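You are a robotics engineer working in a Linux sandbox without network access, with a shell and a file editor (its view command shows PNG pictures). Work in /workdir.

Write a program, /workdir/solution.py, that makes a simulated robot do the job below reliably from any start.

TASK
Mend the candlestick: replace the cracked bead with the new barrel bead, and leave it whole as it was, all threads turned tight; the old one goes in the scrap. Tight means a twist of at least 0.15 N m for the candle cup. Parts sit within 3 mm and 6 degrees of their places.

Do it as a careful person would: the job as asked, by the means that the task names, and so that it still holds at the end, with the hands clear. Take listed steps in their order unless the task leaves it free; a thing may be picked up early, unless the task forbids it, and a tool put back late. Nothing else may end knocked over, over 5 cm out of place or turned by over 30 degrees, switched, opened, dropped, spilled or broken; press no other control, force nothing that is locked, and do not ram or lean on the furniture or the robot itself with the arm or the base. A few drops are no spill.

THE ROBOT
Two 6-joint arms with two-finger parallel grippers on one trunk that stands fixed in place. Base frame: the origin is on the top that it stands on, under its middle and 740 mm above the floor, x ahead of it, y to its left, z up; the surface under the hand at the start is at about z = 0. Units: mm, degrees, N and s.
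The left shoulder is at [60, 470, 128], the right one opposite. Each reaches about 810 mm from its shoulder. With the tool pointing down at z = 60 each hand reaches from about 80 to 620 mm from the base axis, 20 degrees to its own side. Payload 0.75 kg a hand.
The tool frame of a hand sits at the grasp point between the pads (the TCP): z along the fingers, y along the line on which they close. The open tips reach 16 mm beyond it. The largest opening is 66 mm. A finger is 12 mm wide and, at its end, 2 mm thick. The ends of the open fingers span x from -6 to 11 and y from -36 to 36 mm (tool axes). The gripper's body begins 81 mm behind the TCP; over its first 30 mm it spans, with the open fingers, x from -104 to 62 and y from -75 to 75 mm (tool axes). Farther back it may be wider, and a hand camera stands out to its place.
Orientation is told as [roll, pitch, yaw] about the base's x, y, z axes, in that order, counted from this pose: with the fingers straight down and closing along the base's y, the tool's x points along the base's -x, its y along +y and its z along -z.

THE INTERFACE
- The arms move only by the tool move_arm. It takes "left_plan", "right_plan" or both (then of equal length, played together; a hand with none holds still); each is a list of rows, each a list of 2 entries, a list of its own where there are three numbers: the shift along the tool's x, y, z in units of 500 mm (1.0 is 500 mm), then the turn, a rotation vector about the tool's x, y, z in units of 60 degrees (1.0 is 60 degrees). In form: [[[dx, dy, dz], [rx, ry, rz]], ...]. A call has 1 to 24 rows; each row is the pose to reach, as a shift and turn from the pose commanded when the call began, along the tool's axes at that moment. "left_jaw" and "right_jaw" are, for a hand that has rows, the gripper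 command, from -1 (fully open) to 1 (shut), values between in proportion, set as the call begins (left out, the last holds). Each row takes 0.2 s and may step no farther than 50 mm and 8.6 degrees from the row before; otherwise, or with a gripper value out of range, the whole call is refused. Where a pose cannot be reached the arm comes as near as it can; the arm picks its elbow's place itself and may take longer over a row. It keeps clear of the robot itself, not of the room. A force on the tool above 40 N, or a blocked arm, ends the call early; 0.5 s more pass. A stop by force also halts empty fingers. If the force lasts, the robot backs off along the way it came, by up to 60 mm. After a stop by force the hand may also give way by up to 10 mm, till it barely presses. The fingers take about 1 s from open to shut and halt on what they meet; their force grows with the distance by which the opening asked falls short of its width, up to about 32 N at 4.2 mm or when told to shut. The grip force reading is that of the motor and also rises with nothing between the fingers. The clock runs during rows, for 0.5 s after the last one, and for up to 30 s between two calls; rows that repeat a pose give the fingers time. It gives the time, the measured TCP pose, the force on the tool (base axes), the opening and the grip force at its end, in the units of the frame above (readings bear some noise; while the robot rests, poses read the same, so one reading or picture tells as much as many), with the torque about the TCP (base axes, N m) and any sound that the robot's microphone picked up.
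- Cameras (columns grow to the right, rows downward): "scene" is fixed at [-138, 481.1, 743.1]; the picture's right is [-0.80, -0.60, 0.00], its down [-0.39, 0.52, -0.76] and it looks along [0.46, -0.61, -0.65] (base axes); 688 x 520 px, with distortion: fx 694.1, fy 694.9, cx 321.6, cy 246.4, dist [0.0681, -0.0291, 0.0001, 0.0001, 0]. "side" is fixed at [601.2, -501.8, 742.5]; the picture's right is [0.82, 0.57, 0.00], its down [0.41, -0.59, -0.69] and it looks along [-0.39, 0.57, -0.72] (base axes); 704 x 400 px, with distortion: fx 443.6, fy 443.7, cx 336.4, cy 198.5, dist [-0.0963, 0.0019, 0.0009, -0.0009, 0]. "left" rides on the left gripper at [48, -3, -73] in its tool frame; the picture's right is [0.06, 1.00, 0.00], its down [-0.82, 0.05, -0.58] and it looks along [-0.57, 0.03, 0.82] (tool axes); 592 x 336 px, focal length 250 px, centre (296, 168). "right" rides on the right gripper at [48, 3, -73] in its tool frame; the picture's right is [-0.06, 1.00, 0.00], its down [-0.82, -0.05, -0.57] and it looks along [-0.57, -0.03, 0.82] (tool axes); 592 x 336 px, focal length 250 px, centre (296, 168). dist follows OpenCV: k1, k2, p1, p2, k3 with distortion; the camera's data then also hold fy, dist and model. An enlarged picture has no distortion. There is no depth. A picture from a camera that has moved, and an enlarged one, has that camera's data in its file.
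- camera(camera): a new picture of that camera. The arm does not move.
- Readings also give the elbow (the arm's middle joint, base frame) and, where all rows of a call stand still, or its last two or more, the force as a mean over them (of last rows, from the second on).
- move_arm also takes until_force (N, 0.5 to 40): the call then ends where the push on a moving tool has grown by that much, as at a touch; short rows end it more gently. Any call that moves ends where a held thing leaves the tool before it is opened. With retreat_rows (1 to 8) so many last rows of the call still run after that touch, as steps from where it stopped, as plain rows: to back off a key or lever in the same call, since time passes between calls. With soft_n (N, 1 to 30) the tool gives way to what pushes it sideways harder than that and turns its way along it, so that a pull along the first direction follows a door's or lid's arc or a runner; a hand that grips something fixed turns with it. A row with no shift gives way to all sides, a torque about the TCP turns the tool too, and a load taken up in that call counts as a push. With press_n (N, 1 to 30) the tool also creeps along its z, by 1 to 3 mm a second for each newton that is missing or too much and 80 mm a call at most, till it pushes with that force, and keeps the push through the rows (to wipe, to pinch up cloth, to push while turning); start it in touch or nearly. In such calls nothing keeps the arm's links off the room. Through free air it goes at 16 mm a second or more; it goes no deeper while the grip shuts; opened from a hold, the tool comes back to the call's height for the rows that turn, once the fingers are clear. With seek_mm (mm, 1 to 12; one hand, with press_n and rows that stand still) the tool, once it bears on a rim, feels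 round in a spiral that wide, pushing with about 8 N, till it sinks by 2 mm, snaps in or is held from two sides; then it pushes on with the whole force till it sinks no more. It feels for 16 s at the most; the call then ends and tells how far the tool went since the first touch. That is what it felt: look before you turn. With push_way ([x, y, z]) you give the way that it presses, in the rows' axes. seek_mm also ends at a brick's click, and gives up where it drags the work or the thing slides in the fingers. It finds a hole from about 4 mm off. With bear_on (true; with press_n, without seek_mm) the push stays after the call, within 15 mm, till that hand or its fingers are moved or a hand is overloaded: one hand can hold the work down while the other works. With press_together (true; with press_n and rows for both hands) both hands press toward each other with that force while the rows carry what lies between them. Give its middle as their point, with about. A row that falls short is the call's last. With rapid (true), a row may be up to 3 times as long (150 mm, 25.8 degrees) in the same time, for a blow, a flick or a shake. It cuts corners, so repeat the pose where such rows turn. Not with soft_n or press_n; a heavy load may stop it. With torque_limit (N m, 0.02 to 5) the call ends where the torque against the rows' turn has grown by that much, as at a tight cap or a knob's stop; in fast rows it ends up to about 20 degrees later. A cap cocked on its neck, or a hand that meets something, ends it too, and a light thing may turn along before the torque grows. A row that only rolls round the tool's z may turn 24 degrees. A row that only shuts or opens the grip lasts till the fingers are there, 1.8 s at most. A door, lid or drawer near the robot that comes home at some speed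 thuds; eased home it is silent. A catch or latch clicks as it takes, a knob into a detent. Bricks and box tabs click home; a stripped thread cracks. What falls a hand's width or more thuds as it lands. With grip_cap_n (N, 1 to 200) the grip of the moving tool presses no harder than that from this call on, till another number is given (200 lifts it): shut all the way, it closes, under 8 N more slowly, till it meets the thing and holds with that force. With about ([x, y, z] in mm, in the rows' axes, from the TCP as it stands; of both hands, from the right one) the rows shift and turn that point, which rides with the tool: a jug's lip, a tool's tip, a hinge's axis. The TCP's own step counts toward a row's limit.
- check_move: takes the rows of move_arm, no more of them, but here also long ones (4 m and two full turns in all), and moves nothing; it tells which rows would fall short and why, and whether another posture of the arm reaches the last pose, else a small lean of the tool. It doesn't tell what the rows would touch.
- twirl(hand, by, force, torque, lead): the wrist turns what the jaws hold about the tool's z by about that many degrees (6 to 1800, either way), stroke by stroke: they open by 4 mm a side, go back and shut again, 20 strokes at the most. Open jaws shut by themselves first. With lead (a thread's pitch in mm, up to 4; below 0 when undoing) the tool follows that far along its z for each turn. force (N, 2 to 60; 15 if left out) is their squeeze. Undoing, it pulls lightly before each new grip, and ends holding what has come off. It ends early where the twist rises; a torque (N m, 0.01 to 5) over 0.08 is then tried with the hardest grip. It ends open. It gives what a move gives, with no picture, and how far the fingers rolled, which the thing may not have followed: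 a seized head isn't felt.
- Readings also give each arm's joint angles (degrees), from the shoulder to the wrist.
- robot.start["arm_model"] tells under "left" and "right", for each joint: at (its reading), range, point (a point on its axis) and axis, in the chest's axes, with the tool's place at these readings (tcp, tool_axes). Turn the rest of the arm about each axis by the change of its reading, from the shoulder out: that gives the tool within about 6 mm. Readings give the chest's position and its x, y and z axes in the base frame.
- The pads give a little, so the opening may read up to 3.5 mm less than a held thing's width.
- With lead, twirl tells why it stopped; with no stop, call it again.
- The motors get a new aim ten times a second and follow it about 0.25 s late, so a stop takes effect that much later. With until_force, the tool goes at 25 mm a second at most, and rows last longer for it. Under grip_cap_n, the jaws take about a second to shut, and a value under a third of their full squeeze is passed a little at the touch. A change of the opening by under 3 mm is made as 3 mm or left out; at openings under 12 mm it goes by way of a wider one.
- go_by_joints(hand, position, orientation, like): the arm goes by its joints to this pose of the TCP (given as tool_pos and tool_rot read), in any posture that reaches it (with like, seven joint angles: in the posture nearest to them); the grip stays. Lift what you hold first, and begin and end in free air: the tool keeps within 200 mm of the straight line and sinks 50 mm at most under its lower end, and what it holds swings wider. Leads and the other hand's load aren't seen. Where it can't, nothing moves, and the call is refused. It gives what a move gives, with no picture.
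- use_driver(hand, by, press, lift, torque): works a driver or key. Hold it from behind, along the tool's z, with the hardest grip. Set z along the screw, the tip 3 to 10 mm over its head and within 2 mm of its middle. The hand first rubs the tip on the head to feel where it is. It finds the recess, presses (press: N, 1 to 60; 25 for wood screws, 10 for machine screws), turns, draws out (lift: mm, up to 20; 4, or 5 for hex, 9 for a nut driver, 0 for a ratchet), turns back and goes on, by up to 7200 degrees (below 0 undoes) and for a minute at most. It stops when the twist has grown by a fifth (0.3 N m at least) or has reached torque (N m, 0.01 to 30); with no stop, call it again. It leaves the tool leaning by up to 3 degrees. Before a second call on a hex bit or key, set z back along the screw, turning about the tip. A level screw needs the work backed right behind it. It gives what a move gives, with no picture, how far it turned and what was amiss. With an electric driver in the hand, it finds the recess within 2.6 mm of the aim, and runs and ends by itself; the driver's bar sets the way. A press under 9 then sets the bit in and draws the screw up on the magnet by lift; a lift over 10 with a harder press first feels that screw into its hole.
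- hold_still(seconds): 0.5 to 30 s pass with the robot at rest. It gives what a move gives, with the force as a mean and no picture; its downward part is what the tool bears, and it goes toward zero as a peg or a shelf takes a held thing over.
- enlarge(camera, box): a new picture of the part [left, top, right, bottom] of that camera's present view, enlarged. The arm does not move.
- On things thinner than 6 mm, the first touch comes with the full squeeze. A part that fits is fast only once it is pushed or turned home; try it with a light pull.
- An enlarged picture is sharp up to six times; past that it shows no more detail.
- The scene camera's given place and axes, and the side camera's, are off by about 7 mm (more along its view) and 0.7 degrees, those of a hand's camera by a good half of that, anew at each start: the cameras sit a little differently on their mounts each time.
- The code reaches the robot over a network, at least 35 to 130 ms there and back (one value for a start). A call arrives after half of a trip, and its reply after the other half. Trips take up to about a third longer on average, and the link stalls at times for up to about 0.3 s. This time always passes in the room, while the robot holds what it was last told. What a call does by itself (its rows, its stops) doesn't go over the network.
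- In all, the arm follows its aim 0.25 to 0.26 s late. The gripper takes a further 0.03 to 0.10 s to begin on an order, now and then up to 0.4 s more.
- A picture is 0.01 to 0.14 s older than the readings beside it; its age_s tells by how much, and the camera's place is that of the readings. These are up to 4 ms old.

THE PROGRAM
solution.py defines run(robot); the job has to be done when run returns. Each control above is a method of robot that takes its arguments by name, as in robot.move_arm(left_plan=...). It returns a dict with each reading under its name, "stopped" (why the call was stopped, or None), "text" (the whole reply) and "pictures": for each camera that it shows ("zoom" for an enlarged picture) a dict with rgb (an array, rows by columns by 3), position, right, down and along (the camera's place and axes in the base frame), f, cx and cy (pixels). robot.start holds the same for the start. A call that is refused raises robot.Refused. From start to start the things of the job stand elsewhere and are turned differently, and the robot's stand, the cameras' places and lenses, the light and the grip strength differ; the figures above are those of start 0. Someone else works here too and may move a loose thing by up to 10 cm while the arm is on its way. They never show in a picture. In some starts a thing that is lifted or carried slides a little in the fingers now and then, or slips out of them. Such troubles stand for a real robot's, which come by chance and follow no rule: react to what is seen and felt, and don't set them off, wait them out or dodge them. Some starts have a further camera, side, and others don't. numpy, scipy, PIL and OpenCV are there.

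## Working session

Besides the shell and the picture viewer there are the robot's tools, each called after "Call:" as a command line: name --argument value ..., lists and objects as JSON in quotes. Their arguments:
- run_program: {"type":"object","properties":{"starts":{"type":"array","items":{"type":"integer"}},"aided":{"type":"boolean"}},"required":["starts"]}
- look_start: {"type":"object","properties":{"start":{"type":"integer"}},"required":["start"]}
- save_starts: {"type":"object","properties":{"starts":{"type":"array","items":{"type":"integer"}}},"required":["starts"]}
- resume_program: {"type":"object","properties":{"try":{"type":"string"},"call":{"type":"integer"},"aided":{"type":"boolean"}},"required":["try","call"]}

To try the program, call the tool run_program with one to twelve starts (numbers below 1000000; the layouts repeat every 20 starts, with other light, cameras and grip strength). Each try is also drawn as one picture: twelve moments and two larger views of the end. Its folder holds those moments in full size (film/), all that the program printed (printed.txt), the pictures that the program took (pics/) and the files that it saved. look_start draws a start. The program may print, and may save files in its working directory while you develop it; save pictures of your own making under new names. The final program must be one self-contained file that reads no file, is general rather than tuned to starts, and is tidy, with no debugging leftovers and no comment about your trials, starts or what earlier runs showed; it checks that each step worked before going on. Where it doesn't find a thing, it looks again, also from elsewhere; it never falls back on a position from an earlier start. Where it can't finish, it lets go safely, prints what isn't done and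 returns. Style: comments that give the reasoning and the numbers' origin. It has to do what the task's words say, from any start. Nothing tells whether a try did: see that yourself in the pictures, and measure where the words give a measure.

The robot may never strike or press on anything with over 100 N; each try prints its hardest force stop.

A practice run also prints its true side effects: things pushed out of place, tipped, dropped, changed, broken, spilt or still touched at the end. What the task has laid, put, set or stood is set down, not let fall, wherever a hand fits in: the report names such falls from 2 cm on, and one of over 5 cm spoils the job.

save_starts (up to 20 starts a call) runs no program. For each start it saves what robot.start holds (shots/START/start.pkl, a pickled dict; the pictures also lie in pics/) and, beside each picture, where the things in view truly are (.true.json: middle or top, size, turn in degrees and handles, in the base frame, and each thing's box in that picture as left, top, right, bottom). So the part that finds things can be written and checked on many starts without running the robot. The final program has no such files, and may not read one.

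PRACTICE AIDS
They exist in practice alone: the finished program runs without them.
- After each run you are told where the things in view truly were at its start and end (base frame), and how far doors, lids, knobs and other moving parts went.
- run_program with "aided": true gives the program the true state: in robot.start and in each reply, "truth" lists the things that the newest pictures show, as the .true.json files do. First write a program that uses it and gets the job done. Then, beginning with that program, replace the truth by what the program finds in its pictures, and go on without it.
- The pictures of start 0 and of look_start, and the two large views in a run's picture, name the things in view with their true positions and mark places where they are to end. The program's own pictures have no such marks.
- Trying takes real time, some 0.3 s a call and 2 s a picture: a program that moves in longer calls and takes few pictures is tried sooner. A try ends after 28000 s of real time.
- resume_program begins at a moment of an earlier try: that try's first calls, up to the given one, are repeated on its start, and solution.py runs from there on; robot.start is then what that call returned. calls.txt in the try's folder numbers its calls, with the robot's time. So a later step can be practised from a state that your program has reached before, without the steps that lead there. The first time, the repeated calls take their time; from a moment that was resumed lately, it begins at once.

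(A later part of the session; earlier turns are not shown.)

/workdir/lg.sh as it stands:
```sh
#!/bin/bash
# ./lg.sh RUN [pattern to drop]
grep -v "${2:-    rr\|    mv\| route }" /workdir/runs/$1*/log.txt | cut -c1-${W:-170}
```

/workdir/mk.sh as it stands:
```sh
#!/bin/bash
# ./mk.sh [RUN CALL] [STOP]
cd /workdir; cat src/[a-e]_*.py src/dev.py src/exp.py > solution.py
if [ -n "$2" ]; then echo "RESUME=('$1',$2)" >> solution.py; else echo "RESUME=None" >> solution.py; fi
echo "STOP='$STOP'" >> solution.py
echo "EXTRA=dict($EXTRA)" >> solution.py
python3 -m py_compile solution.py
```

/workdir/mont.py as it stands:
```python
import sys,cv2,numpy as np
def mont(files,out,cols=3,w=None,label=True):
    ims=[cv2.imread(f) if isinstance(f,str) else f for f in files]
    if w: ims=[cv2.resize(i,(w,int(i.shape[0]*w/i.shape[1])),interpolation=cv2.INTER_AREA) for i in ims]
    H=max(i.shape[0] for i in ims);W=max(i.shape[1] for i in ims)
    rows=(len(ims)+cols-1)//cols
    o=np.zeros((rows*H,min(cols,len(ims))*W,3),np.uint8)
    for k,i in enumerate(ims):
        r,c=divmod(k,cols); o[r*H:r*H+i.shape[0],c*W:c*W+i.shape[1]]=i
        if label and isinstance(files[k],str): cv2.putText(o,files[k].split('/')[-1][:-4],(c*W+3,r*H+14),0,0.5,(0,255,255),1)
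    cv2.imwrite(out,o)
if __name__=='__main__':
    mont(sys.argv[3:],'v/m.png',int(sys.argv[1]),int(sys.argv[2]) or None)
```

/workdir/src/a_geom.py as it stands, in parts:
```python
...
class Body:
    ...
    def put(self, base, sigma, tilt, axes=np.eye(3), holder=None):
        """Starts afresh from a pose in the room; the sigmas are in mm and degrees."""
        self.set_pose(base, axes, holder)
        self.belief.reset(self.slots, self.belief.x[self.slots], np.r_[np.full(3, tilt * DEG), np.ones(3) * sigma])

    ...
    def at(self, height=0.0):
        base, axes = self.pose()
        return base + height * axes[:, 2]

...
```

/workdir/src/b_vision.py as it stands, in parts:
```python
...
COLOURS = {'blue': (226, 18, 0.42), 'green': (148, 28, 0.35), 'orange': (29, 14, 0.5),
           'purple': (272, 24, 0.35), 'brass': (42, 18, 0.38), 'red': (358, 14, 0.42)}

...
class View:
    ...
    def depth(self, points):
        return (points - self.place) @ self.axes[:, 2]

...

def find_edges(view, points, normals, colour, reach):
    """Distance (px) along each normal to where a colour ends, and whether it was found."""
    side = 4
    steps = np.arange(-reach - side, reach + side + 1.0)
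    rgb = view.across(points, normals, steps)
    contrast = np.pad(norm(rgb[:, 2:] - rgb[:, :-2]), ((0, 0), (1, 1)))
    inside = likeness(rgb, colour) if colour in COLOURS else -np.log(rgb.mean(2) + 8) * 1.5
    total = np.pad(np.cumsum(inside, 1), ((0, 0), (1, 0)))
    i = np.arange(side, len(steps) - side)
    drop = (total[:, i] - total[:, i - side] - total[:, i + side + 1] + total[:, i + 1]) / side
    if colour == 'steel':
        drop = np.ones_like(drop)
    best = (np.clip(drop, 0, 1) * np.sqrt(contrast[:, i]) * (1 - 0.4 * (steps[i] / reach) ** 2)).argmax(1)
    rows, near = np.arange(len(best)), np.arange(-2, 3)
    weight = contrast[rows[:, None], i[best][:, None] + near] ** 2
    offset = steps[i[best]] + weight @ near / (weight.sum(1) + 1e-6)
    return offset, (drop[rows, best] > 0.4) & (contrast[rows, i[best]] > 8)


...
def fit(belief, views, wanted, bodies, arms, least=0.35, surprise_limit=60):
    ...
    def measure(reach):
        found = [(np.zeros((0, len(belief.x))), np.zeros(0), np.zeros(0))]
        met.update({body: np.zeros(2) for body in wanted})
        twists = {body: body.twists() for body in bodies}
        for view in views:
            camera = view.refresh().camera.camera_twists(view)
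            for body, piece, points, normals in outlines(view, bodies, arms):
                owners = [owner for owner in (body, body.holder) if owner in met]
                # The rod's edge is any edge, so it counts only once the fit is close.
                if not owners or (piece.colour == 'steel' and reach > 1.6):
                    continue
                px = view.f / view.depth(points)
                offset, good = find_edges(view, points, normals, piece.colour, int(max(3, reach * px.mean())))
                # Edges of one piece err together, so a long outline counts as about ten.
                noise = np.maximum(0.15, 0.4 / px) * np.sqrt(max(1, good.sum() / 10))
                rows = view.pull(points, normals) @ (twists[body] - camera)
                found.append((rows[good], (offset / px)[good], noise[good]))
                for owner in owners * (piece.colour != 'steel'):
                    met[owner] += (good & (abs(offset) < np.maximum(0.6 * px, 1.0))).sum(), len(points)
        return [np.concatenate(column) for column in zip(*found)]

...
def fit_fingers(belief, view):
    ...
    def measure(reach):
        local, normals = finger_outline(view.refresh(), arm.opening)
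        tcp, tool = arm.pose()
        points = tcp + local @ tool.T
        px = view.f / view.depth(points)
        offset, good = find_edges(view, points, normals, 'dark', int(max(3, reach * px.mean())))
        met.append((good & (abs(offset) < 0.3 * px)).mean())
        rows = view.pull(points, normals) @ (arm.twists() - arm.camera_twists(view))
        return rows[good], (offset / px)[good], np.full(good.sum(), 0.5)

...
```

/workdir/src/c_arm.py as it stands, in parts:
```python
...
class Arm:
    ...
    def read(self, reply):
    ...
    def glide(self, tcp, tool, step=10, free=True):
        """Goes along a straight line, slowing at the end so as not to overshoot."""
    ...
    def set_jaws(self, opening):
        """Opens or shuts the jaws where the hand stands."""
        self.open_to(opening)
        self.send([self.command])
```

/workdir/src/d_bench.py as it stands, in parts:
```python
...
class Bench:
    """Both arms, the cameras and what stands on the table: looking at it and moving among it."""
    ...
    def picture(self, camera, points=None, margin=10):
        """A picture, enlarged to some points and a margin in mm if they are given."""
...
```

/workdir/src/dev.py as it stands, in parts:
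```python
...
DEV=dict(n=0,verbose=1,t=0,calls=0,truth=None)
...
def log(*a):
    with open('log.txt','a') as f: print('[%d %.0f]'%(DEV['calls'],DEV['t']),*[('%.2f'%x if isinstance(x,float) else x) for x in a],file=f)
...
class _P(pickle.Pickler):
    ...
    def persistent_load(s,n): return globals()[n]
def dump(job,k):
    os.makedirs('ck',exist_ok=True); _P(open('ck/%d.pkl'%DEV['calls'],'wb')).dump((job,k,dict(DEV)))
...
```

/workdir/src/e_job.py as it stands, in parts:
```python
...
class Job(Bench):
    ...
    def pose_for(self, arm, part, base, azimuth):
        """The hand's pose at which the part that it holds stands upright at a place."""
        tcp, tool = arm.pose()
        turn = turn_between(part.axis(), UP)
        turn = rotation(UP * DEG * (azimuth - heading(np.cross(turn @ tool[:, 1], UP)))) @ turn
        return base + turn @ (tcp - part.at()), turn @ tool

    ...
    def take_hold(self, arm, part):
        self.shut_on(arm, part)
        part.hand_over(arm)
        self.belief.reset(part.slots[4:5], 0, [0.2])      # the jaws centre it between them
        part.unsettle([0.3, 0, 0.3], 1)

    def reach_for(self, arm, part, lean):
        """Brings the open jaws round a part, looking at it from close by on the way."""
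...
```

Call:
run_program --starts '[3,7]' --aided true

```text
start 3: the program ran to its end; ended at 179 s after 110 calls; force stops 0; side effects: none; picture: runs/017_start3/film.png
truly, at the start (base frame, mm): green ball bead middle [355.0, -90.0, 46.0], turned -90.0 degrees; brass spacer middle [355.0, -90.0, 68.0], turned -90.0 degrees; barrel bead middle [288.0, -3.0, 15.0], turned 89.0 degrees; brass spacer middle [355.0, -90.0, 110.0], turned -90.0 degrees; orange ball bead middle [355.0, -90.0, 129.0], turned -90.0 degrees; purple cone bead middle [355.0, -90.0, 153.0], turned -90.0 degrees; drip pan middle [355.0, -90.0, 170.0], turned -90.0 degrees; candle cup middle [355.0, -90.0, 188.0], turned -90.0 degrees; cracked bead middle [355.0, -90.0, 89.0], turned -90.0 degrees; scrap top [393.0, 49.0, 4.0], turned -90.0 degrees; scrap tray middle [393.0, 49.0, 11.0], turned -90.0 degrees; candlestick foot middle [355.0, -90.0, 88.0], turned -90.0 degrees; bead board middle [350.0, -305.0, 3.0], turned -90.0 degrees; leaflet middle [606.0, -60.0, 133.0], turned -88.0 degrees
truly, at the end (base frame, mm): green ball bead middle [356.0, -90.0, 46.0], turned -89.0 degrees; brass spacer middle [356.0, -90.0, 68.0], turned -89.0 degrees; barrel bead middle [288.0, -3.0, 15.0], turned 89.0 degrees; brass spacer middle [356.0, -90.0, 110.0], turned -89.0 degrees; orange ball bead middle [356.0, -90.0, 130.0], turned -89.0 degrees; purple cone bead middle [356.0, -90.0, 153.0], turned -89.0 degrees; drip pan middle [356.0, -90.0, 170.0], turned -91.0 degrees; candle cup middle [386.0, -239.0, 26.0], turned 4.0 degrees; cracked bead middle [356.0, -90.0, 89.0], turned -89.0 degrees; scrap top [393.0, 49.0, 4.0], turned -90.0 degrees; candlestick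 foot middle [356.0, -90.0, 88.0], turned -89.0 degrees; scrap tray middle [393.0, 49.0, 11.0], turned -90.0 degrees; leaflet middle [606.0, -60.0, 133.0], turned -88.0 degrees; bead board middle [350.0, -305.0, 3.0], turned -90.0 degrees; oval stone middle [243.0, 452.0, 14.0], turned -112.0 degrees; square stone middle [303.0, 452.0, 13.0], turned -101.0 degrees
FAILED at off drip pan Setback('the right arm was stopped: stopped in row 7 (right hand): the held thing left the tool; the commanded pose is now the measured one')

start 7: the program ran to its end; ended at 195 s after 124 calls; force stops 0; side effects: none; picture: runs/017_start7/film.png
truly, at the start (base frame, mm): green ball bead middle [355.0, -140.0, 46.0], turned -90.0 degrees; brass spacer middle [355.0, -140.0, 68.0], turned -90.0 degrees; barrel bead middle [204.0, 17.0, 15.0], turned -54.0 degrees; brass spacer middle [355.0, -140.0, 110.0], turned -90.0 degrees; orange ball bead middle [355.0, -140.0, 129.0], turned -90.0 degrees; purple cone bead middle [355.0, -140.0, 153.0], turned -90.0 degrees; drip pan middle [355.0, -140.0, 170.0], turned -90.0 degrees; candle cup middle [355.0, -140.0, 188.0], turned -90.0 degrees; cracked bead middle [355.0, -140.0, 89.0], turned -90.0 degrees; scrap top [415.0, 60.0, 4.0], turned -90.0 degrees; candlestick foot middle [355.0, -140.0, 88.0], turned -90.0 degrees; scrap tray middle [415.0, 60.0, 11.0], turned -90.0 degrees; bead board middle [350.0, -355.0, 3.0], turned -90.0 degrees; leaflet middle [607.0, -151.0, 133.0], turned -90.0 degrees; square stone middle [303.0, 402.0, 13.0], turned -101.0 degrees; oval stone middle [243.0, 402.0, 14.0], turned -112.0 degrees
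truly, at the end (base frame, mm): green ball bead middle [355.0, -140.0, 46.0], turned -90.0 degrees; brass spacer middle [355.0, -140.0, 68.0], turned -90.0 degrees; barrel bead middle [204.0, 17.0, 15.0], turned -54.0 degrees; brass spacer middle [355.0, -140.0, 110.0], turned -90.0 degrees; orange ball bead middle [355.0, -140.0, 130.0], turned -90.0 degrees; purple cone bead middle [355.0, -140.0, 153.0], turned -90.0 degrees; drip pan middle [418.0, -371.0, 13.0], turned -122.0 degrees; candle cup middle [404.0, -286.0, 26.0], turned 3.0 degrees; cracked bead middle [355.0, -140.0, 89.0], turned -90.0 degrees; scrap top [415.0, 60.0, 4.0], turned -90.0 degrees; candlestick foot middle [355.0, -140.0, 88.0], turned -90.0 degrees; scrap tray middle [415.0, 60.0, 11.0], turned -90.0 degrees; leaflet middle [607.0, -151.0, 133.0], turned -90.0 degrees; bead board middle [350.0, -355.0, 3.0], turned -90.0 degrees; oval stone middle [243.0, 402.0, 14.0], turned -112.0 degrees; square stone middle [303.0, 402.0, 13.0], turned -101.0 degrees
FAILED at off purple bead Setback('the purple bead is not where it was')
```

```bash
cd /workdir && W=210 ./lg.sh 017_start3 "    rr" | sed -n '/===== off candle/,$p'; echo; W=210 ./lg.sh 017_start7 "    rr" | sed -n '/===== off candle/,$p'
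```

```text
[87 142] ===== off candle cup
[87 142] plan candle cup right 0 [ 384.0 -240.0    6.0]
[87 142] route right 0 0.10 [8, 9]
[88 144]     mv r [358.1 -91.0 232.5] lean 0.2 F [-6.3, -7.8, -3.5] Tz -0.09 w 51.30 lag [ 0.4  0.4  1.2 -0.2 -0.5  0.7] 
[89 144]   fit [23] r ok 195/256 38/59 s4 stick [356.6 -90.5  -0.0] 0.0 e[ 1 -1  0] t0; e cup [356.4 -90.5 171.8] 0.4 e[ 0 -1  0] t0
[90 146]     mv r [355.6 -90.8 215.3] lean 0.1 F [7.0, 8.0, 2.5] Tz -0.06 w 51.30 lag [-0.2  1.7  0.5 -0.0 -0.3  0.2] 
[91 147]     mv r [355.8 -91.1 208.7] lean 0.2 F [4.0, 4.3, 0.8] Tz 0.07 w 51.30 lag [-0.1  1.6  0.4  0.0 -0.1 -0.2] 
[91 147] reached candle cup [-0.6 -0.6  1.9]
[92 148]     mv r [355.4 -91.4 208.7] lean 0.2 F [5.4, 6.6, 5.0] Tz 0.01 w 28.20 lag [-0.1  1.5  0.4 -0.1 -0.0 -0.1] 
[93 150]     mv r [355.6 -91.3 229.0] lean 0.7 F [-4.4, -5.4, -4.3] Tz -0.04 w 27.90 lag [-0.1  0.6  1.2  0.0 -0.2  0.6] 
[93 150] route right 1 6.90 [14, 31]
[94 153]     mv r [ 381.4 -240.9  313.2] lean 0.7 F [6.1, 5.1, 4.6] Tz -0.07 w 27.90 lag [ 0.3  1.5  0.5 -0.1 -0.2  0.4] 
[95 156]     mv r [ 382.5 -238.2   74.8] lean 0.3 F [0.2, 0.6, 0.7] Tz 0.09 w 27.90 lag [-0.0  0.5 -0.1  0.2  0.3 -0.1] 
[96 156]   fit [24] r ok 73/101 s1 e cup [ 384.3 -237.0   37.8] 1.3 e[ 0 -1  1] t1
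[97 158]     mv r [ 382.1 -241.8   47.1] lean 0.8 F [-1.1, -0.1, 1.8] Tz -0.05 w 27.90 lag [ 0.5  0.7  0.0 -0.2  0.3  0.6] 
[98 159]     mv r [ 383.2 -241.7   43.7] lean 1.5 F [-0.4, 1.1, 10.6] Tz -0.08 w 27.90 lag [ 0.3  0.3 -0.1  0.0  0.3  0.3] 
[98 159] down candle cup [1.3 0.0 0.8]
[99 162]     mv r [ 383.8 -241.3   43.8] lean 1.7 F [1.5, 0.9, -0.4] Tz 0.01 w 47.80 lag [ 0.3  0.3 -0.1  0.0  0.2  0.3] 
[100 164]     mv r [ 384.0 -242.3   86.0] lean 1.7 F [0.0, 0.4, -3.3] Tz -0.08 w 47.80 lag [ 0.3  1.8  0.9  0.1 -0.1  0.3] 
[101 164]   fit [25] r ok 85/130 s1 e cup [ 385.9 -239.6    6.0] 0.0 e[ 0 -1  0] t0
[101 164] ===== off drip pan
[101 164] plan drip pan right 15 [ 420.0 -312.0    6.0]
[101 164] route right 2 5.40 [23, 25]
[102 166]     mv r [ 383.4 -244.2  175.6] lean 1.7 F [-0.2, -0.2, -4.0] Tz 0.08 w 65.80 lag [ 0.3  1.5  1.3  0.1 -0.3 -0.2] 
[103 168]     mv r [ 342.6 -109.2  314.5] lean 15.3 F [-4.4, -6.7, -5.8] Tz 0.05 w 65.80 lag [-0.2  0.3  1.3 -0.0 -0.4 -0.0] 
[104 170]     mv r [348.4 -98.5 224.5] lean 15.2 F [4.2, 5.7, 2.4] Tz -0.08 w 65.80 lag [-0.0  1.6  0.4  0.0  0.0  0.5] 
[105 170]   fit [26] r ok 226/315 96/128 s2 stick [356.5 -90.7  -0.0] 0.0 e[ 1 -1  0] t0; p pan [356.5 -90.9 163.0] 0.2 e[ 0 -1  0] t0
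[106 173]     mv r [355.8 -93.0 192.3] lean 15.4 F [-0.9, 0.8, 2.0] Tz -0.08 w 65.80 lag [ 0.3  0.3  0.5  0.2 -0.3  0.0] 
[107 174]     mv r [356.9 -91.7 182.9] lean 15.2 F [1.0, -0.4, 2.7] Tz 0.08 w 65.80 lag [-0.2  0.2  0.6  0.1 -0.4 -0.2] 
[107 174] reached drip pan [ 0.6 -0.6 -0.3]
[108 176]     mv r [356.3 -91.4 182.9] lean 15.1 F [-1.5, -2.4, 1.0] Tz 0.01 w 54.70 lag [-0.1  0.3  0.6 -0.1 -0.2 -0.0] 
[109 178]     mv r [356.2 -89.3 215.1] lean 15.2 F [1.6, 2.8, 1.4] Tz -0.02 w 0.00 lag [-0.1  1.8  1.2  0.2 -0.5  0.3] ['stopped in row 7 (right hand): the held thing left the tool; the commanded pose is now th
[110 179]     mv r [355.4 -90.2 215.7] lean 14.9 F [-3.1, -4.2, -2.2] Tz -0.01 w 0.00 lag [0.1 0.9 0.8 0.0 0.1 0.2] 
[110 179] Traceback (most recent call last):
  File "solution.py", line 1656, in run
    try: f(*args)
         ~^^^^^^^
  File "solution.py", line 1456, in bring
    self.carry(part, goal)
    ~~~~~~~~~~^^^^^^^^^^^^
  File "solution.py", line 1442, in carry
    self.lift(arm, part, azimuth, on_rod)
    ~~~~~~~~~^^^^^^^^^^^^^^^^^^^^^^^^^^^^
  File "solution.py", line 1349, in lift
    arm.glide(*self.pose_for(arm, part, base, azimuth), step=8, free=False)
    ~~~~~~~~~^^^^^^^^^^^^^^^^^^^^^^^^^^^^^^^^^^^^^^^^^^^^^^^^^^^^^^^^^^^^^^
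  File "solution.py", line 885, in glide
    self.follow(path[1:], free)
    ~~~~~~~~~~~^^^^^^^^^^^^^^^^
  File "solution.py", line 851, in follow
    self.send(self.paced(commands + commands[-1:]))
    ~~~~~~~~~^^^^^^^^^^^^^^^^^^^^^^^^^^^^^^^^^^^^^^
  File "solution.py", line 840, in send
    raise Setback('the %s arm was stopped: %s' % (self.name, reply['stopped'] or 'out of reach'))
<run_path>.Setback: the right arm was stopped: stopped in row 7 (right hand): the held thing left the tool; the commanded pose is now the measured one


[87 138] ===== off candle cup
[87 138] plan candle cup right 0 [ 408.0 -288.0    6.0]
[87 138] route right 0 0.00 [8, 9]
[88 139]     mv r [ 360.0 -141.9  232.7] lean 0.2 F [-6.1, -6.1, -4.6] Tz 0.02 w 51.80 lag [ 0.5  0.2  1.4 -0.3 -0.1 -0.2] 
[89 139]   fit [23] r ok 182/247 44/61 s5 stick [ 360.4 -142.1   -0.0] 0.0 e[ 5 -2  0] t0; e cup [ 360.2 -141.8  172.1] 0.3 e[ 5 -2  0] t0
[90 141]     mv r [ 360.8 -141.4  217.2] lean 0.1 F [5.0, 5.4, 1.1] Tz 0.08 w 51.80 lag [ 0.4  1.7 -0.2 -0.2  0.3  0.0] 
[91 143]     mv r [ 361.0 -141.8  206.2] lean 0.2 F [5.4, 5.8, 1.5] Tz -0.08 w 51.80 lag [ 0.4  1.8 -0.1 -0.3  0.2  0.3] 
[91 143] reached candle cup [ 0.8  0.1 -1.0]
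[92 144]     mv r [ 360.9 -141.9  206.2] lean 0.2 F [5.5, 6.6, 2.2] Tz -0.06 w 28.50 lag [ 0.3  1.8 -0.0 -0.2  0.1  0.3] 
[93 146]     mv r [ 361.0 -141.5  227.2] lean 0.3 F [-5.7, -7.5, -3.8] Tz 0.07 w 28.50 lag [-0.2  0.7  0.9  0.3  0.2 -0.5] 
[93 146] route right 1 0.30 [15, 22]
[94 148]     mv r [ 361.9 -141.3  316.4] lean 0.3 F [-8.1, -8.8, -8.3] Tz -0.06 w 28.50 lag [-0.1  0.3  1.4  0.0 -0.3  0.6] 
[95 152]     mv r [ 409.8 -289.3   71.0] lean 0.5 F [5.7, 3.1, -1.6] Tz 0.05 w 28.50 lag [ 0.1  1.8 -0.2 -0.1  0.2 -0.1] 
[96 152]   fit [24] r ok 75/119 s1 e cup [ 409.1 -290.2   36.2] 1.2 e[ 3 -2  0] t0
[97 153]     mv r [ 407.5 -288.9   45.9] lean 0.6 F [1.3, 1.4, 1.3] Tz -0.04 w 28.50 lag [-0.3  0.5 -0.0 -0.2  0.4  0.3] 
[98 155]     mv r [ 407.9 -288.2   41.3] lean 0.8 F [0.0, -1.5, 8.4] Tz 0.08 w 28.50 lag [-0.4  0.2 -0.2  0.2  0.7 -0.3] 
[98 155] down candle cup [-0.2 -0.3  0.8]
[99 157]     mv r [ 407.7 -288.3   41.4] lean 0.7 F [-1.2, -0.8, -0.4] Tz 0.01 w 47.40 lag [-0.4  0.2 -0.3  0.2  0.9 -0.4] 
[100 159]     mv r [ 407.1 -287.0   84.9] lean 0.9 F [0.8, 0.5, -2.7] Tz 0.04 w 47.40 lag [-0.0  1.4  1.0 -0.0 -0.0  0.2] 
[101 159]   fit [25] r ok 88/131 s2 e cup [ 407.5 -288.3    6.0] 0.0 e[ 3 -1  0] t0
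[101 159] ===== off drip pan
[101 159] plan drip pan right 15 [ 420.0 -372.0    6.0]
[101 159] route right 2 5.60 [22, 25]
[102 161]     mv r [ 404.3 -287.1  175.8] lean 0.9 F [0.4, -0.3, -3.4] Tz 0.06 w 65.90 lag [ 0.0  1.2  1.3 -0.0  0.1  0.2] 
[103 164]     mv r [ 344.2 -159.0  315.8] lean 15.2 F [-0.3, -0.2, -3.7] Tz -0.02 w 65.90 lag [ 0.1  1.3  0.8 -0.2  0.4  0.4] 
[104 165]     mv r [ 352.4 -150.7  223.0] lean 15.0 F [0.5, 1.7, 3.2] Tz 0.04 w 65.90 lag [ 0.4  0.2  0.3 -0.2  0.3 -0.1] 
[105 165]   fit [26] r ok 203/316 100/138 s3 stick [ 360.5 -142.4   -0.0] 0.0 e[ 6 -2  0] t0; p pan [ 360.4 -142.5  163.1] 0.2 e[ 5 -3  0] t0
[106 168]     mv r [ 360.2 -145.4  191.8] lean 15.2 F [1.5, -0.1, 3.3] Tz 0.02 w 65.90 lag [0.1 0.3 0.2 0.0 0.1 0.1] 
[107 169]     mv r [ 359.3 -144.6  192.3] lean 15.1 F [-4.3, -4.0, -3.3] Tz -0.04 w 65.90 lag [-0.2  0.3  1.2 -0.1  0.0  0.4] 
[108 170]     mv r [ 359.5 -141.4  183.5] lean 15.1 F [0.3, -0.1, 2.8] Tz 0.08 w 65.90 lag [ 0.1  0.3  0.1 -0.3  0.2  0.1] 
[109 171]     mv r [ 359.9 -142.9  182.1] lean 14.7 F [0.8, 1.3, 1.7] Tz -0.07 w 65.90 lag [0.2 0.5 0.1 0.1 0.2 0.3] 
[109 171] reached drip pan [-0.3 -0.1 -1.3]
[110 173]     mv r [ 359.7 -143.2  181.6] lean 14.7 F [1.9, 2.3, 4.7] Tz -0.05 w 55.10 lag [0.2 0.4 0.2 0.1 0.1 0.3] 
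[111 175]     mv r [ 360.2 -143.3  213.2] lean 14.5 F [0.0, -0.6, -3.6] Tz 0.04 w 55.10 lag [-0.2  1.5  1.0  0.1  0.2 -0.0] 
[111 175] route right 2 4.60 [18, 32]
[112 176]     mv r [ 356.6 -147.3  253.6] lean 14.5 F [0.3, 0.3, -4.4] Tz 0.02 w 55.10 lag [-0.1  1.5  1.1  0.1  0.2 -0.1] 
[113 179]     mv r [ 414.7 -373.6   96.1] lean 14.3 F [6.2, 2.0, -1.0] Tz -0.05 w 55.10 lag [ 0.3  1.4 -0.1  0.0  0.5 -0.1] 
[114 181]     mv r [ 417.6 -371.1   55.8] lean 14.5 F [2.0, -0.2, 2.9] Tz 0.05 w 55.10 lag [ 0.2  0.2  0.3 -0.2  0.2  0.5] 
[115 181]   fit [27] r ok 141/161 s0 p pan [ 417.8 -371.2   37.3] 0.3 e[ 3 -1  0] t0
[116 183]     mv r [ 419.1 -372.9   30.2] lean 14.6 F [1.4, 0.7, 1.1] Tz -0.05 w 55.10 lag [ 0.3  0.3  0.2 -0.0  0.2  0.3] 
[117 184]     mv r [ 420.6 -372.7   25.0] lean 14.9 F [-1.2, 0.0, 8.2] Tz 0.04 w 55.10 lag [-0.2  0.0  0.0  0.2  0.3 -0.3] 
[117 184] down drip pan [ 1.2 -0.5  0.4]
[118 186]     mv r [ 420.2 -372.0   25.0] lean 14.9 F [0.6, 1.2, -0.1] Tz -0.06 w 65.90 lag [-0.2  0.0  0.1  0.4  0.3 -0.3] 
[119 189]     mv r [ 411.0 -375.3   66.3] lean 15.2 F [-0.1, 0.7, -3.4] Tz -0.06 w 65.90 lag [ 0.2  1.2  1.0  0.3 -0.0 -0.3] 
[120 189]   fit [28] r ok 132/153 s2 p pan [ 420.8 -372.4    6.0] 0.0 e[ 3 -1  0] t0
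[120 189] ===== off purple bead
[120 189] plan purple bead right 15 [ 336.0 -288.0    6.0]
[120 189] route right 2 3.70 [24, 25]
[121 190]     mv r [ 405.5 -377.1  104.7] lean 15.0 F [-0.5, 0.1, -3.5] Tz 0.04 w 48.80 lag [ 0.3  1.2  1.2 -0.0 -0.1 -0.1] 
[122 193]     mv r [ 351.0 -155.9  243.1] lean 15.0 F [-4.2, -4.8, -3.4] Tz 0.05 w 48.80 lag [-0.4  0.3  1.2  0.1  0.1 -0.3] 
[123 194]     mv r [ 352.4 -152.2  204.2] lean 15.2 F [1.5, 1.5, 2.9] Tz 0.06 w 48.80 lag [-0.2 -0.1  0.5 -0.0  0.1 -0.3] 
[124 194]   fit [29] r BAD 182/324 22/73 s7 stick [ 360.3 -142.3   -0.0] 0.0 e[ 5 -2  0] t0;  bead [ 360.4 -142.9  143.0] 0.0 e[ 5 -3  0] t0
[124 194]   fit [30] r BAD 183/325 23/73 s7 stick [ 360.3 -142.3   -0.0] 0.0 e[ 5 -2  0] t0;  bead [ 360.3 -142.9  143.0] 0.0 e[ 5 -3  0] t0
[124 194] Traceback (most recent call last):
  File "solution.py", line 1656, in run
    try: f(*args)
         ~^^^^^^^
  File "solution.py", line 1456, in bring
    self.carry(part, goal)
    ~~~~~~~~~~^^^^^^^^^^^^
  File "solution.py", line 1440, in carry
    azimuth = self.reach_for(arm, part, lean)
  File "solution.py", line 1338, in reach_for
    raise Setback('the %s is not where it was' % part.name)
<run_path>.Setback: the purple bead is not where it was
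```

```bash
cd /workdir && cat > src/exp.py <<'E'

def exp1(job):
    arm,part=job.right,job.upper_parts[0]
    for k in range(4):
        az=job.reach_for(arm,part,15)
        job.take_hold(arm,part)
        try:
            arm.glide(*job.pose_for(arm,part,job.stick.at(174),az),step=8,free=False)
            job.picture(arm)
            arm.glide(*job.pose_for(arm,part,job.stick.at(162),az),step=8,free=False)
            job.picture(arm)
        except Setback as e: log(e)
        arm.set_jaws(66)
        part.put(job.stick.at(163),1,1,holder=job.stick)
E
EXTRA="exp='exp1',show=['pan','foot']" ./mk.sh 017_start3 101; python3 mont.py 2 0 runs/017_start7/dbg/029.jpg runs/017_start7/dbg/026.jpg
```

```text
(no output)
```

Call:
resume_program --try "017_start3" --call 101 --aided true

```text
start 3: the program ran to its end; ended at 220 s after 44 calls; force stops 0; side effects: none; picture: runs/018_start3/film.png
truly, at the start (base frame, mm): green ball bead middle [355.0, -90.0, 46.0], turned -90.0 degrees; brass spacer middle [355.0, -90.0, 68.0], turned -90.0 degrees; barrel bead middle [288.0, -3.0, 15.0], turned 89.0 degrees; brass spacer middle [355.0, -90.0, 110.0], turned -90.0 degrees; orange ball bead middle [355.0, -90.0, 129.0], turned -90.0 degrees; purple cone bead middle [355.0, -90.0, 153.0], turned -90.0 degrees; drip pan middle [355.0, -90.0, 170.0], turned -90.0 degrees; candle cup middle [355.0, -90.0, 188.0], turned -90.0 degrees; cracked bead middle [355.0, -90.0, 89.0], turned -90.0 degrees; scrap top [393.0, 49.0, 4.0], turned -90.0 degrees; scrap tray middle [393.0, 49.0, 11.0], turned -90.0 degrees; candlestick foot middle [355.0, -90.0, 88.0], turned -90.0 degrees; bead board middle [350.0, -305.0, 3.0], turned -90.0 degrees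; leaflet middle [606.0, -60.0, 133.0], turned -88.0 degrees
truly, at the end (base frame, mm): green ball bead middle [356.0, -90.0, 46.0], turned -89.0 degrees; brass spacer middle [356.0, -90.0, 68.0], turned -89.0 degrees; barrel bead middle [288.0, -3.0, 15.0], turned 89.0 degrees; brass spacer middle [356.0, -90.0, 110.0], turned -89.0 degrees; orange ball bead middle [356.0, -90.0, 130.0], turned -89.0 degrees; purple cone bead middle [356.0, -90.0, 153.0], turned -89.0 degrees; drip pan middle [356.0, -89.0, 170.0], turned -95.0 degrees; candle cup middle [386.0, -239.0, 26.0], turned 4.0 degrees; cracked bead middle [356.0, -90.0, 89.0], turned -89.0 degrees; scrap top [393.0, 49.0, 4.0], turned -90.0 degrees; candlestick foot middle [356.0, -90.0, 88.0], turned -89.0 degrees; scrap tray middle [393.0, 49.0, 11.0], turned -90.0 degrees; leaflet middle [606.0, -60.0, 133.0], turned -88.0 degrees; bead board middle [350.0, -305.0, 3.0], turned -90.0 degrees; square stone middle [303.0, 452.0, 13.0], turned -101.0 degrees
```

View /workdir/v/m.png

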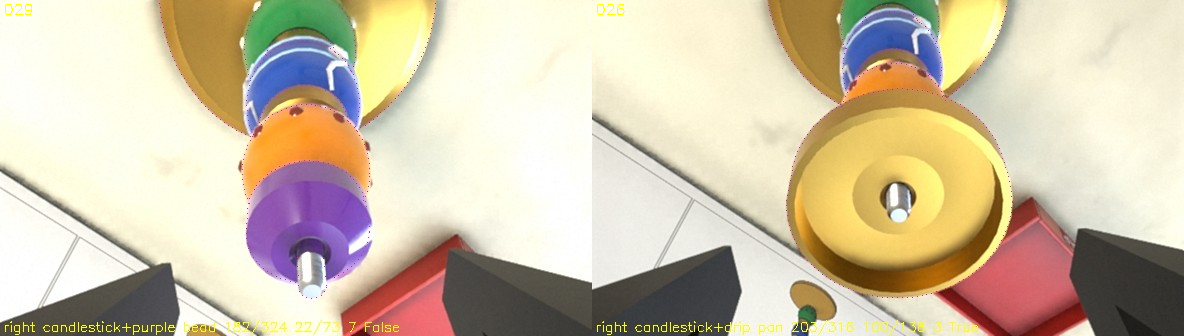

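```bash
cd /workdir && W=170 ./lg.sh 018 "    rr\| route " | grep -v "fit" | cut -c1-150 | tail -50; python3 -c "
import cv2
im=cv2.imread('runs/017_start7/dbg/029.jpg')[130:320,220:400]
cv2.imwrite('v/m.png',cv2.resize(im,None,fx=5,fy=5,interpolation=cv2.INTER_CUBIC))"
```

```text
[102 166]     mv r [ 383.3 -244.4  175.4] lean 1.7 F [-0.2, 0.3, -2.7] Tz 0.07 w 65.80 lag [ 0.3  1.5  1.4  0.1 -0.4 -0.2] 
[103 168]     mv r [ 342.6 -108.9  314.7] lean 15.3 F [-4.5, -6.1, -5.4] Tz 0.03 w 65.80 lag [-0.2  0.3  1.2  0.1 -0.3 -0.1] 
[104 170]     mv r [350.0 -99.4 224.7] lean 15.3 F [6.7, 6.2, 2.6] Tz -0.07 w 65.80 lag [-0.1  1.6  0.3 -0.1 -0.1  0.6] 
[105 170]       truth [('drip pan', 356.0, -90.0, 170.0, 0), ('tick foot', 356.0, -90.0, 88.0, 0)]
[106 173]     mv r [354.0 -92.4 192.0] lean 15.2 F [0.3, 0.2, 2.3] Tz 0.01 w 65.80 lag [-0.0  0.3  0.5 -0.1 -0.3  0.5] 
[107 174]     mv r [356.0 -90.8 182.9] lean 15.1 F [-1.1, -0.3, 2.1] Tz -0.07 w 65.80 lag [ 0.5  0.3  0.5 -0.1 -0.3  0.3] 
[107 174] reached drip pan [-0.3  0.5 -0.4]
[108 176]     mv r [356.1 -91.9 181.5] lean 14.7 F [-4.8, -4.2, 0.2] Tz -0.03 w 54.60 lag [ 0.4  0.5  0.5 -0.0 -0.0  0.2] 
[109 177]     mv r [356.5 -91.9 193.1] lean 14.2 F [-0.3, -0.3, -3.0] Tz 0.07 w 54.60 lag [-0.2  1.9  0.9  0.1  0.2 -0.1] 
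[110 177]       truth [('drip pan', 356.0, -91.0, 182.0, 1), ('tick foot', 356.0, -90.0, 88.0, 0)]
[111 179]     mv r [356.0 -91.2 183.4] lean 14.5 F [4.0, 5.2, 1.8] Tz -0.05 w 54.60 lag [-0.1  1.7 -0.2  0.0  0.5  0.5] 
[112 179]       truth [('drip pan', 356.0, -90.0, 172.0, 0), ('tick foot', 356.0, -90.0, 88.0, 0)]
[113 180]     mv r [355.7 -91.0 183.5] lean 14.6 F [-0.2, 1.9, 1.3] Tz -0.06 w 65.60 lag [-0.1  1.7 -0.2  0.1  0.5  0.6] 
[114 182]     mv r [ 350.4 -100.2  225.1] lean 15.0 F [0.2, 1.8, -1.9] Tz -0.01 w 65.60 lag [ 0.4  1.7  1.1 -0.2 -0.2  0.4] 
[115 182]       truth [('drip pan', 355.0, -90.0, 170.0, 0), ('tick foot', 356.0, -90.0, 88.0, 0)]
[116 185]     mv r [354.2 -92.4 191.2] lean 15.0 F [-1.2, -1.5, 2.0] Tz 0.02 w 65.60 lag [-0.1  0.4  0.3 -0.1 -0.2 -0.3] 
[117 186]     mv r [355.3 -90.8 181.8] lean 14.9 F [-0.1, -0.8, 1.0] Tz 0.00 w 65.60 lag [-0.1  0.5  0.4  0.1 -0.2 -0.3] 
[117 186] reached drip pan [-0.4  0.4 -1.4]
[118 188]     mv r [355.5 -90.8 180.9] lean 14.9 F [1.8, 1.3, 3.7] Tz 0.06 w 54.60 lag [-0.0  0.5  0.6 -0.1 -0.4  0.1] 
[119 189]     mv r [357.2 -90.9 193.2] lean 14.9 F [-0.7, -0.2, -4.2] Tz -0.08 w 54.60 lag [ 0.4  1.9  0.9 -0.3 -0.0  0.8] 
[120 189]       truth [('drip pan', 357.0, -90.0, 183.0, 0), ('tick foot', 356.0, -90.0, 88.0, 0)]
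[121 191]     mv r [356.8 -91.0 180.5] lean 14.7 F [0.1, -0.1, 5.1] Tz -0.06 w 54.60 lag [ 0.4  0.6 -0.0 -0.1  0.3  0.6] 
[122 191]       truth [('drip pan', 357.0, -90.0, 170.0, 0), ('tick foot', 356.0, -90.0, 88.0, 0)]
[123 192]     mv r [356.7 -90.9 180.7] lean 14.7 F [-0.7, -0.8, -0.3] Tz -0.01 w 65.60 lag [ 0.3  0.6 -0.1  0.1  0.3  0.6] 
[124 194]     mv r [354.2 -95.1 221.5] lean 14.6 F [0.2, 0.1, -3.4] Tz -0.02 w 65.60 lag [ 0.3  1.9  0.9  0.0 -0.0  0.3] 
[125 196]     mv r [ 350.0 -100.1  224.6] lean 14.9 F [6.0, 6.7, 2.1] Tz -0.04 w 65.60 lag [-0.3  1.8  0.0  0.3  0.2  0.4] 
[126 196]       truth [('drip pan', 357.0, -90.0, 170.0, 0), ('tick foot', 356.0, -90.0, 88.0, 0)]
[127 198]     mv r [355.5 -93.0 192.6] lean 15.0 F [0.3, -0.2, 1.8] Tz -0.09 w 65.60 lag [-0.1  0.4  0.1  0.0  0.2  0.5] 
[128 200]     mv r [357.9 -91.1 183.0] lean 14.8 F [-0.7, -0.2, 1.2] Tz -0.03 w 65.60 lag [ 0.3  0.7 -0.2 -0.0  0.4  0.4] 
[128 200] reached drip pan [ 0.6  0.2 -0.1]
[129 201]     mv r [357.6 -90.8 181.2] lean 14.9 F [-1.7, -1.4, 0.8] Tz -0.01 w 54.60 lag [ 0.4  0.7  0.2  0.1 -0.1  0.3] 
[130 203]     mv r [356.9 -91.4 191.3] lean 14.6 F [0.7, 0.6, -4.2] Tz 0.04 w 54.60 lag [-0.1  2.1  0.8 -0.1  0.2  0.0] 
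[131 203]       truth [('drip pan', 356.0, -91.0, 180.0, 0), ('tick foot', 356.0, -90.0, 88.0, 0)]
[132 204]     mv r [356.2 -91.2 181.7] lean 15.0 F [5.5, 5.6, 1.0] Tz -0.05 w 54.60 lag [-0.1  1.7  0.0 -0.2  0.3  0.6] 
[133 204]       truth [('drip pan', 355.0, -90.0, 170.0, 0), ('tick foot', 356.0, -90.0, 88.0, 0)]
[134 206]     mv r [355.8 -91.0 181.6] lean 15.0 F [-0.3, -1.0, 0.3] Tz -0.03 w 65.60 lag [-0.0  1.7  0.0 -0.2  0.3  0.7] 
[135 208]     mv r [ 345.7 -104.7  264.2] lean 15.2 F [0.8, -0.3, -2.2] Tz -0.02 w 65.60 lag [ 0.4  1.4  1.4 -0.0 -0.4  0.4] 
[136 209]     mv r [349.9 -99.8 224.1] lean 15.1 F [0.1, 0.3, 2.2] Tz -0.08 w 65.60 lag [ 0.4  0.4  0.2 -0.1 -0.0  0.4] 
[137 209]       truth [('drip pan', 355.0, -90.0, 170.0, 0), ('tick foot', 356.0, -90.0, 88.0, 0)]
[138 212]     mv r [354.9 -93.6 191.2] lean 14.9 F [1.0, 1.5, 2.0] Tz 0.04 w 65.60 lag [ 0.3  0.5  0.1 -0.1  0.1 -0.4] 
[139 213]     mv r [355.9 -91.4 183.0] lean 14.9 F [1.0, -0.2, 2.6] Tz 0.08 w 65.60 lag [-0.2  0.6 -0.1 -0.1  0.2  0.0] 
[139 213] reached drip pan [ 0.2  0.4 -0.1]
[140 215]     mv r [355.5 -91.1 181.9] lean 14.9 F [1.1, -0.4, 3.0] Tz 0.06 w 54.60 lag [-0.0  0.6  0.1 -0.2 -0.0  0.2] 
[141 216]     mv r [356.4 -91.5 192.7] lean 15.0 F [1.4, 2.1, -4.0] Tz 0.01 w 54.10 lag [ 0.3  1.7  1.4 -0.1 -0.4  0.3] 
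[142 216]       truth [('drip pan', 356.0, -89.0, 173.0, 0), ('tick foot', 356.0, -90.0, 88.0, 0)]
[143 218]     mv r [356.6 -91.1 189.1] lean 15.6 F [-0.1, -0.7, 12.5] Tz 0.08 w 54.10 lag [ 0.4 -0.1 -0.5 -0.1  0.6 -0.2] 
[144 218]       truth [('drip pan', 357.0, -89.0, 170.0, 0), ('tick foot', 356.0, -90.0, 88.0, 0)]
[145 220]     mv r [356.7 -90.8 189.4] lean 15.7 F [1.5, 2.4, 1.2] Tz -0.04 w 66.00 lag [ 0.3 -0.1 -0.5  0.2  0.6 -0.4] 
```

View /workdir/v/m.png

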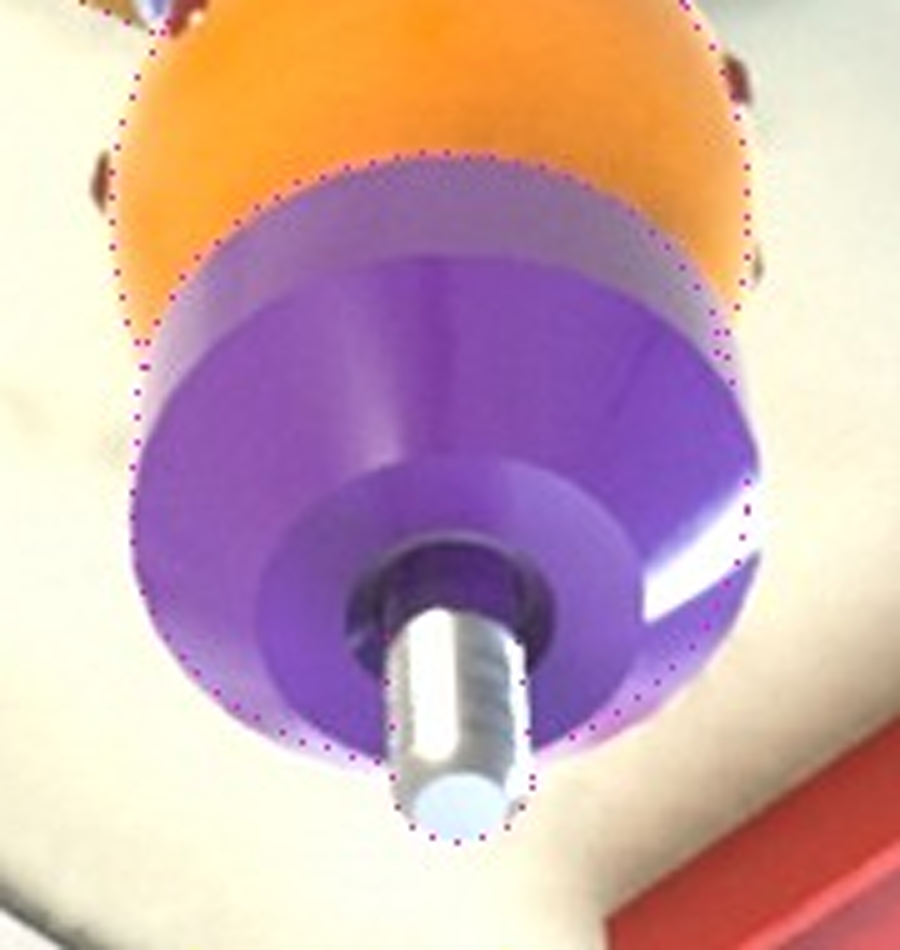

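```bash
cd /workdir && python3 - <<'E'
s=open('src/dev.py').read()
s=s.replace("def dump(job,k):","""_fit=Bench.fit
def _dumping_fit(s,views,wanted,**o):
    if DEV.get('fits',1) and 'OFFLINE' not in os.environ:
        os.makedirs('fits',exist_ok=True); fr,s.frames=s.frames,None
        keep=[v.rgb for v in views]; rep=[a.reply for a in s.arms]
        for v in views: v.rgb=np.clip(v.rgb+.5,0,255).astype(np.uint8)
        for a in s.arms: a.reply=None
        _P(open('fits/%03d.pkl'%(DEV['n']+1),'wb')).dump((s,views,wanted,o,DEV['truth']))
        s.frames=fr
        for v,k in zip(views,keep): v.rgb=k
        for a,k in zip(s.arms,rep): a.reply=k
    return _fit(s,views,wanted,**o)
Bench.fit=_dumping_fit
def dump(job,k):""")
open('src/dev.py','w').write(s)

s=open('src/b_vision.py').read()
s=s.replace("'purple': (272, 24, 0.35)","'purple': (282, 34, 0.28)")
s=s.replace('''def find_edges(view, points, normals, colour, reach):
    """Distance (px) along each normal to where a colour ends, and whether it was found."""
    side = 4
''','''def find_edges(view, points, normals, colour, reach):
    """Distance (px) along each normal to where a colour ends, within a reach in mm, and whether it was found."""
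    px = view.f / view.depth(points).mean()
    # Glaze mirrors its surroundings at the very rim, so the colour is judged over 1.5 mm on either side.
    side, reach = int(np.clip(1.5 * px, 3, 10)), int(max(3, reach * px))
''')
s=s.replace("piece.colour, int(max(3, reach * px.mean())))","piece.colour, reach)").replace("'dark', int(max(3, reach * px.mean())))","'dark', reach)")
open('src/b_vision.py','w').write(s)
E
grep -n "find_edges" src/*.py; df -h /workdir | tail -1; du -sh runs
```

```text
src/b_vision.py:134:def find_edges(view, points, normals, colour, reach):
src/b_vision.py:239:                offset, good = find_edges(view, points, normals, piece.colour, reach)
src/b_vision.py:298:        offset, good = find_edges(view, points, normals, 'dark', reach)
/dev/vda        252G  2.0G   80G   3% /
508M	runs
```

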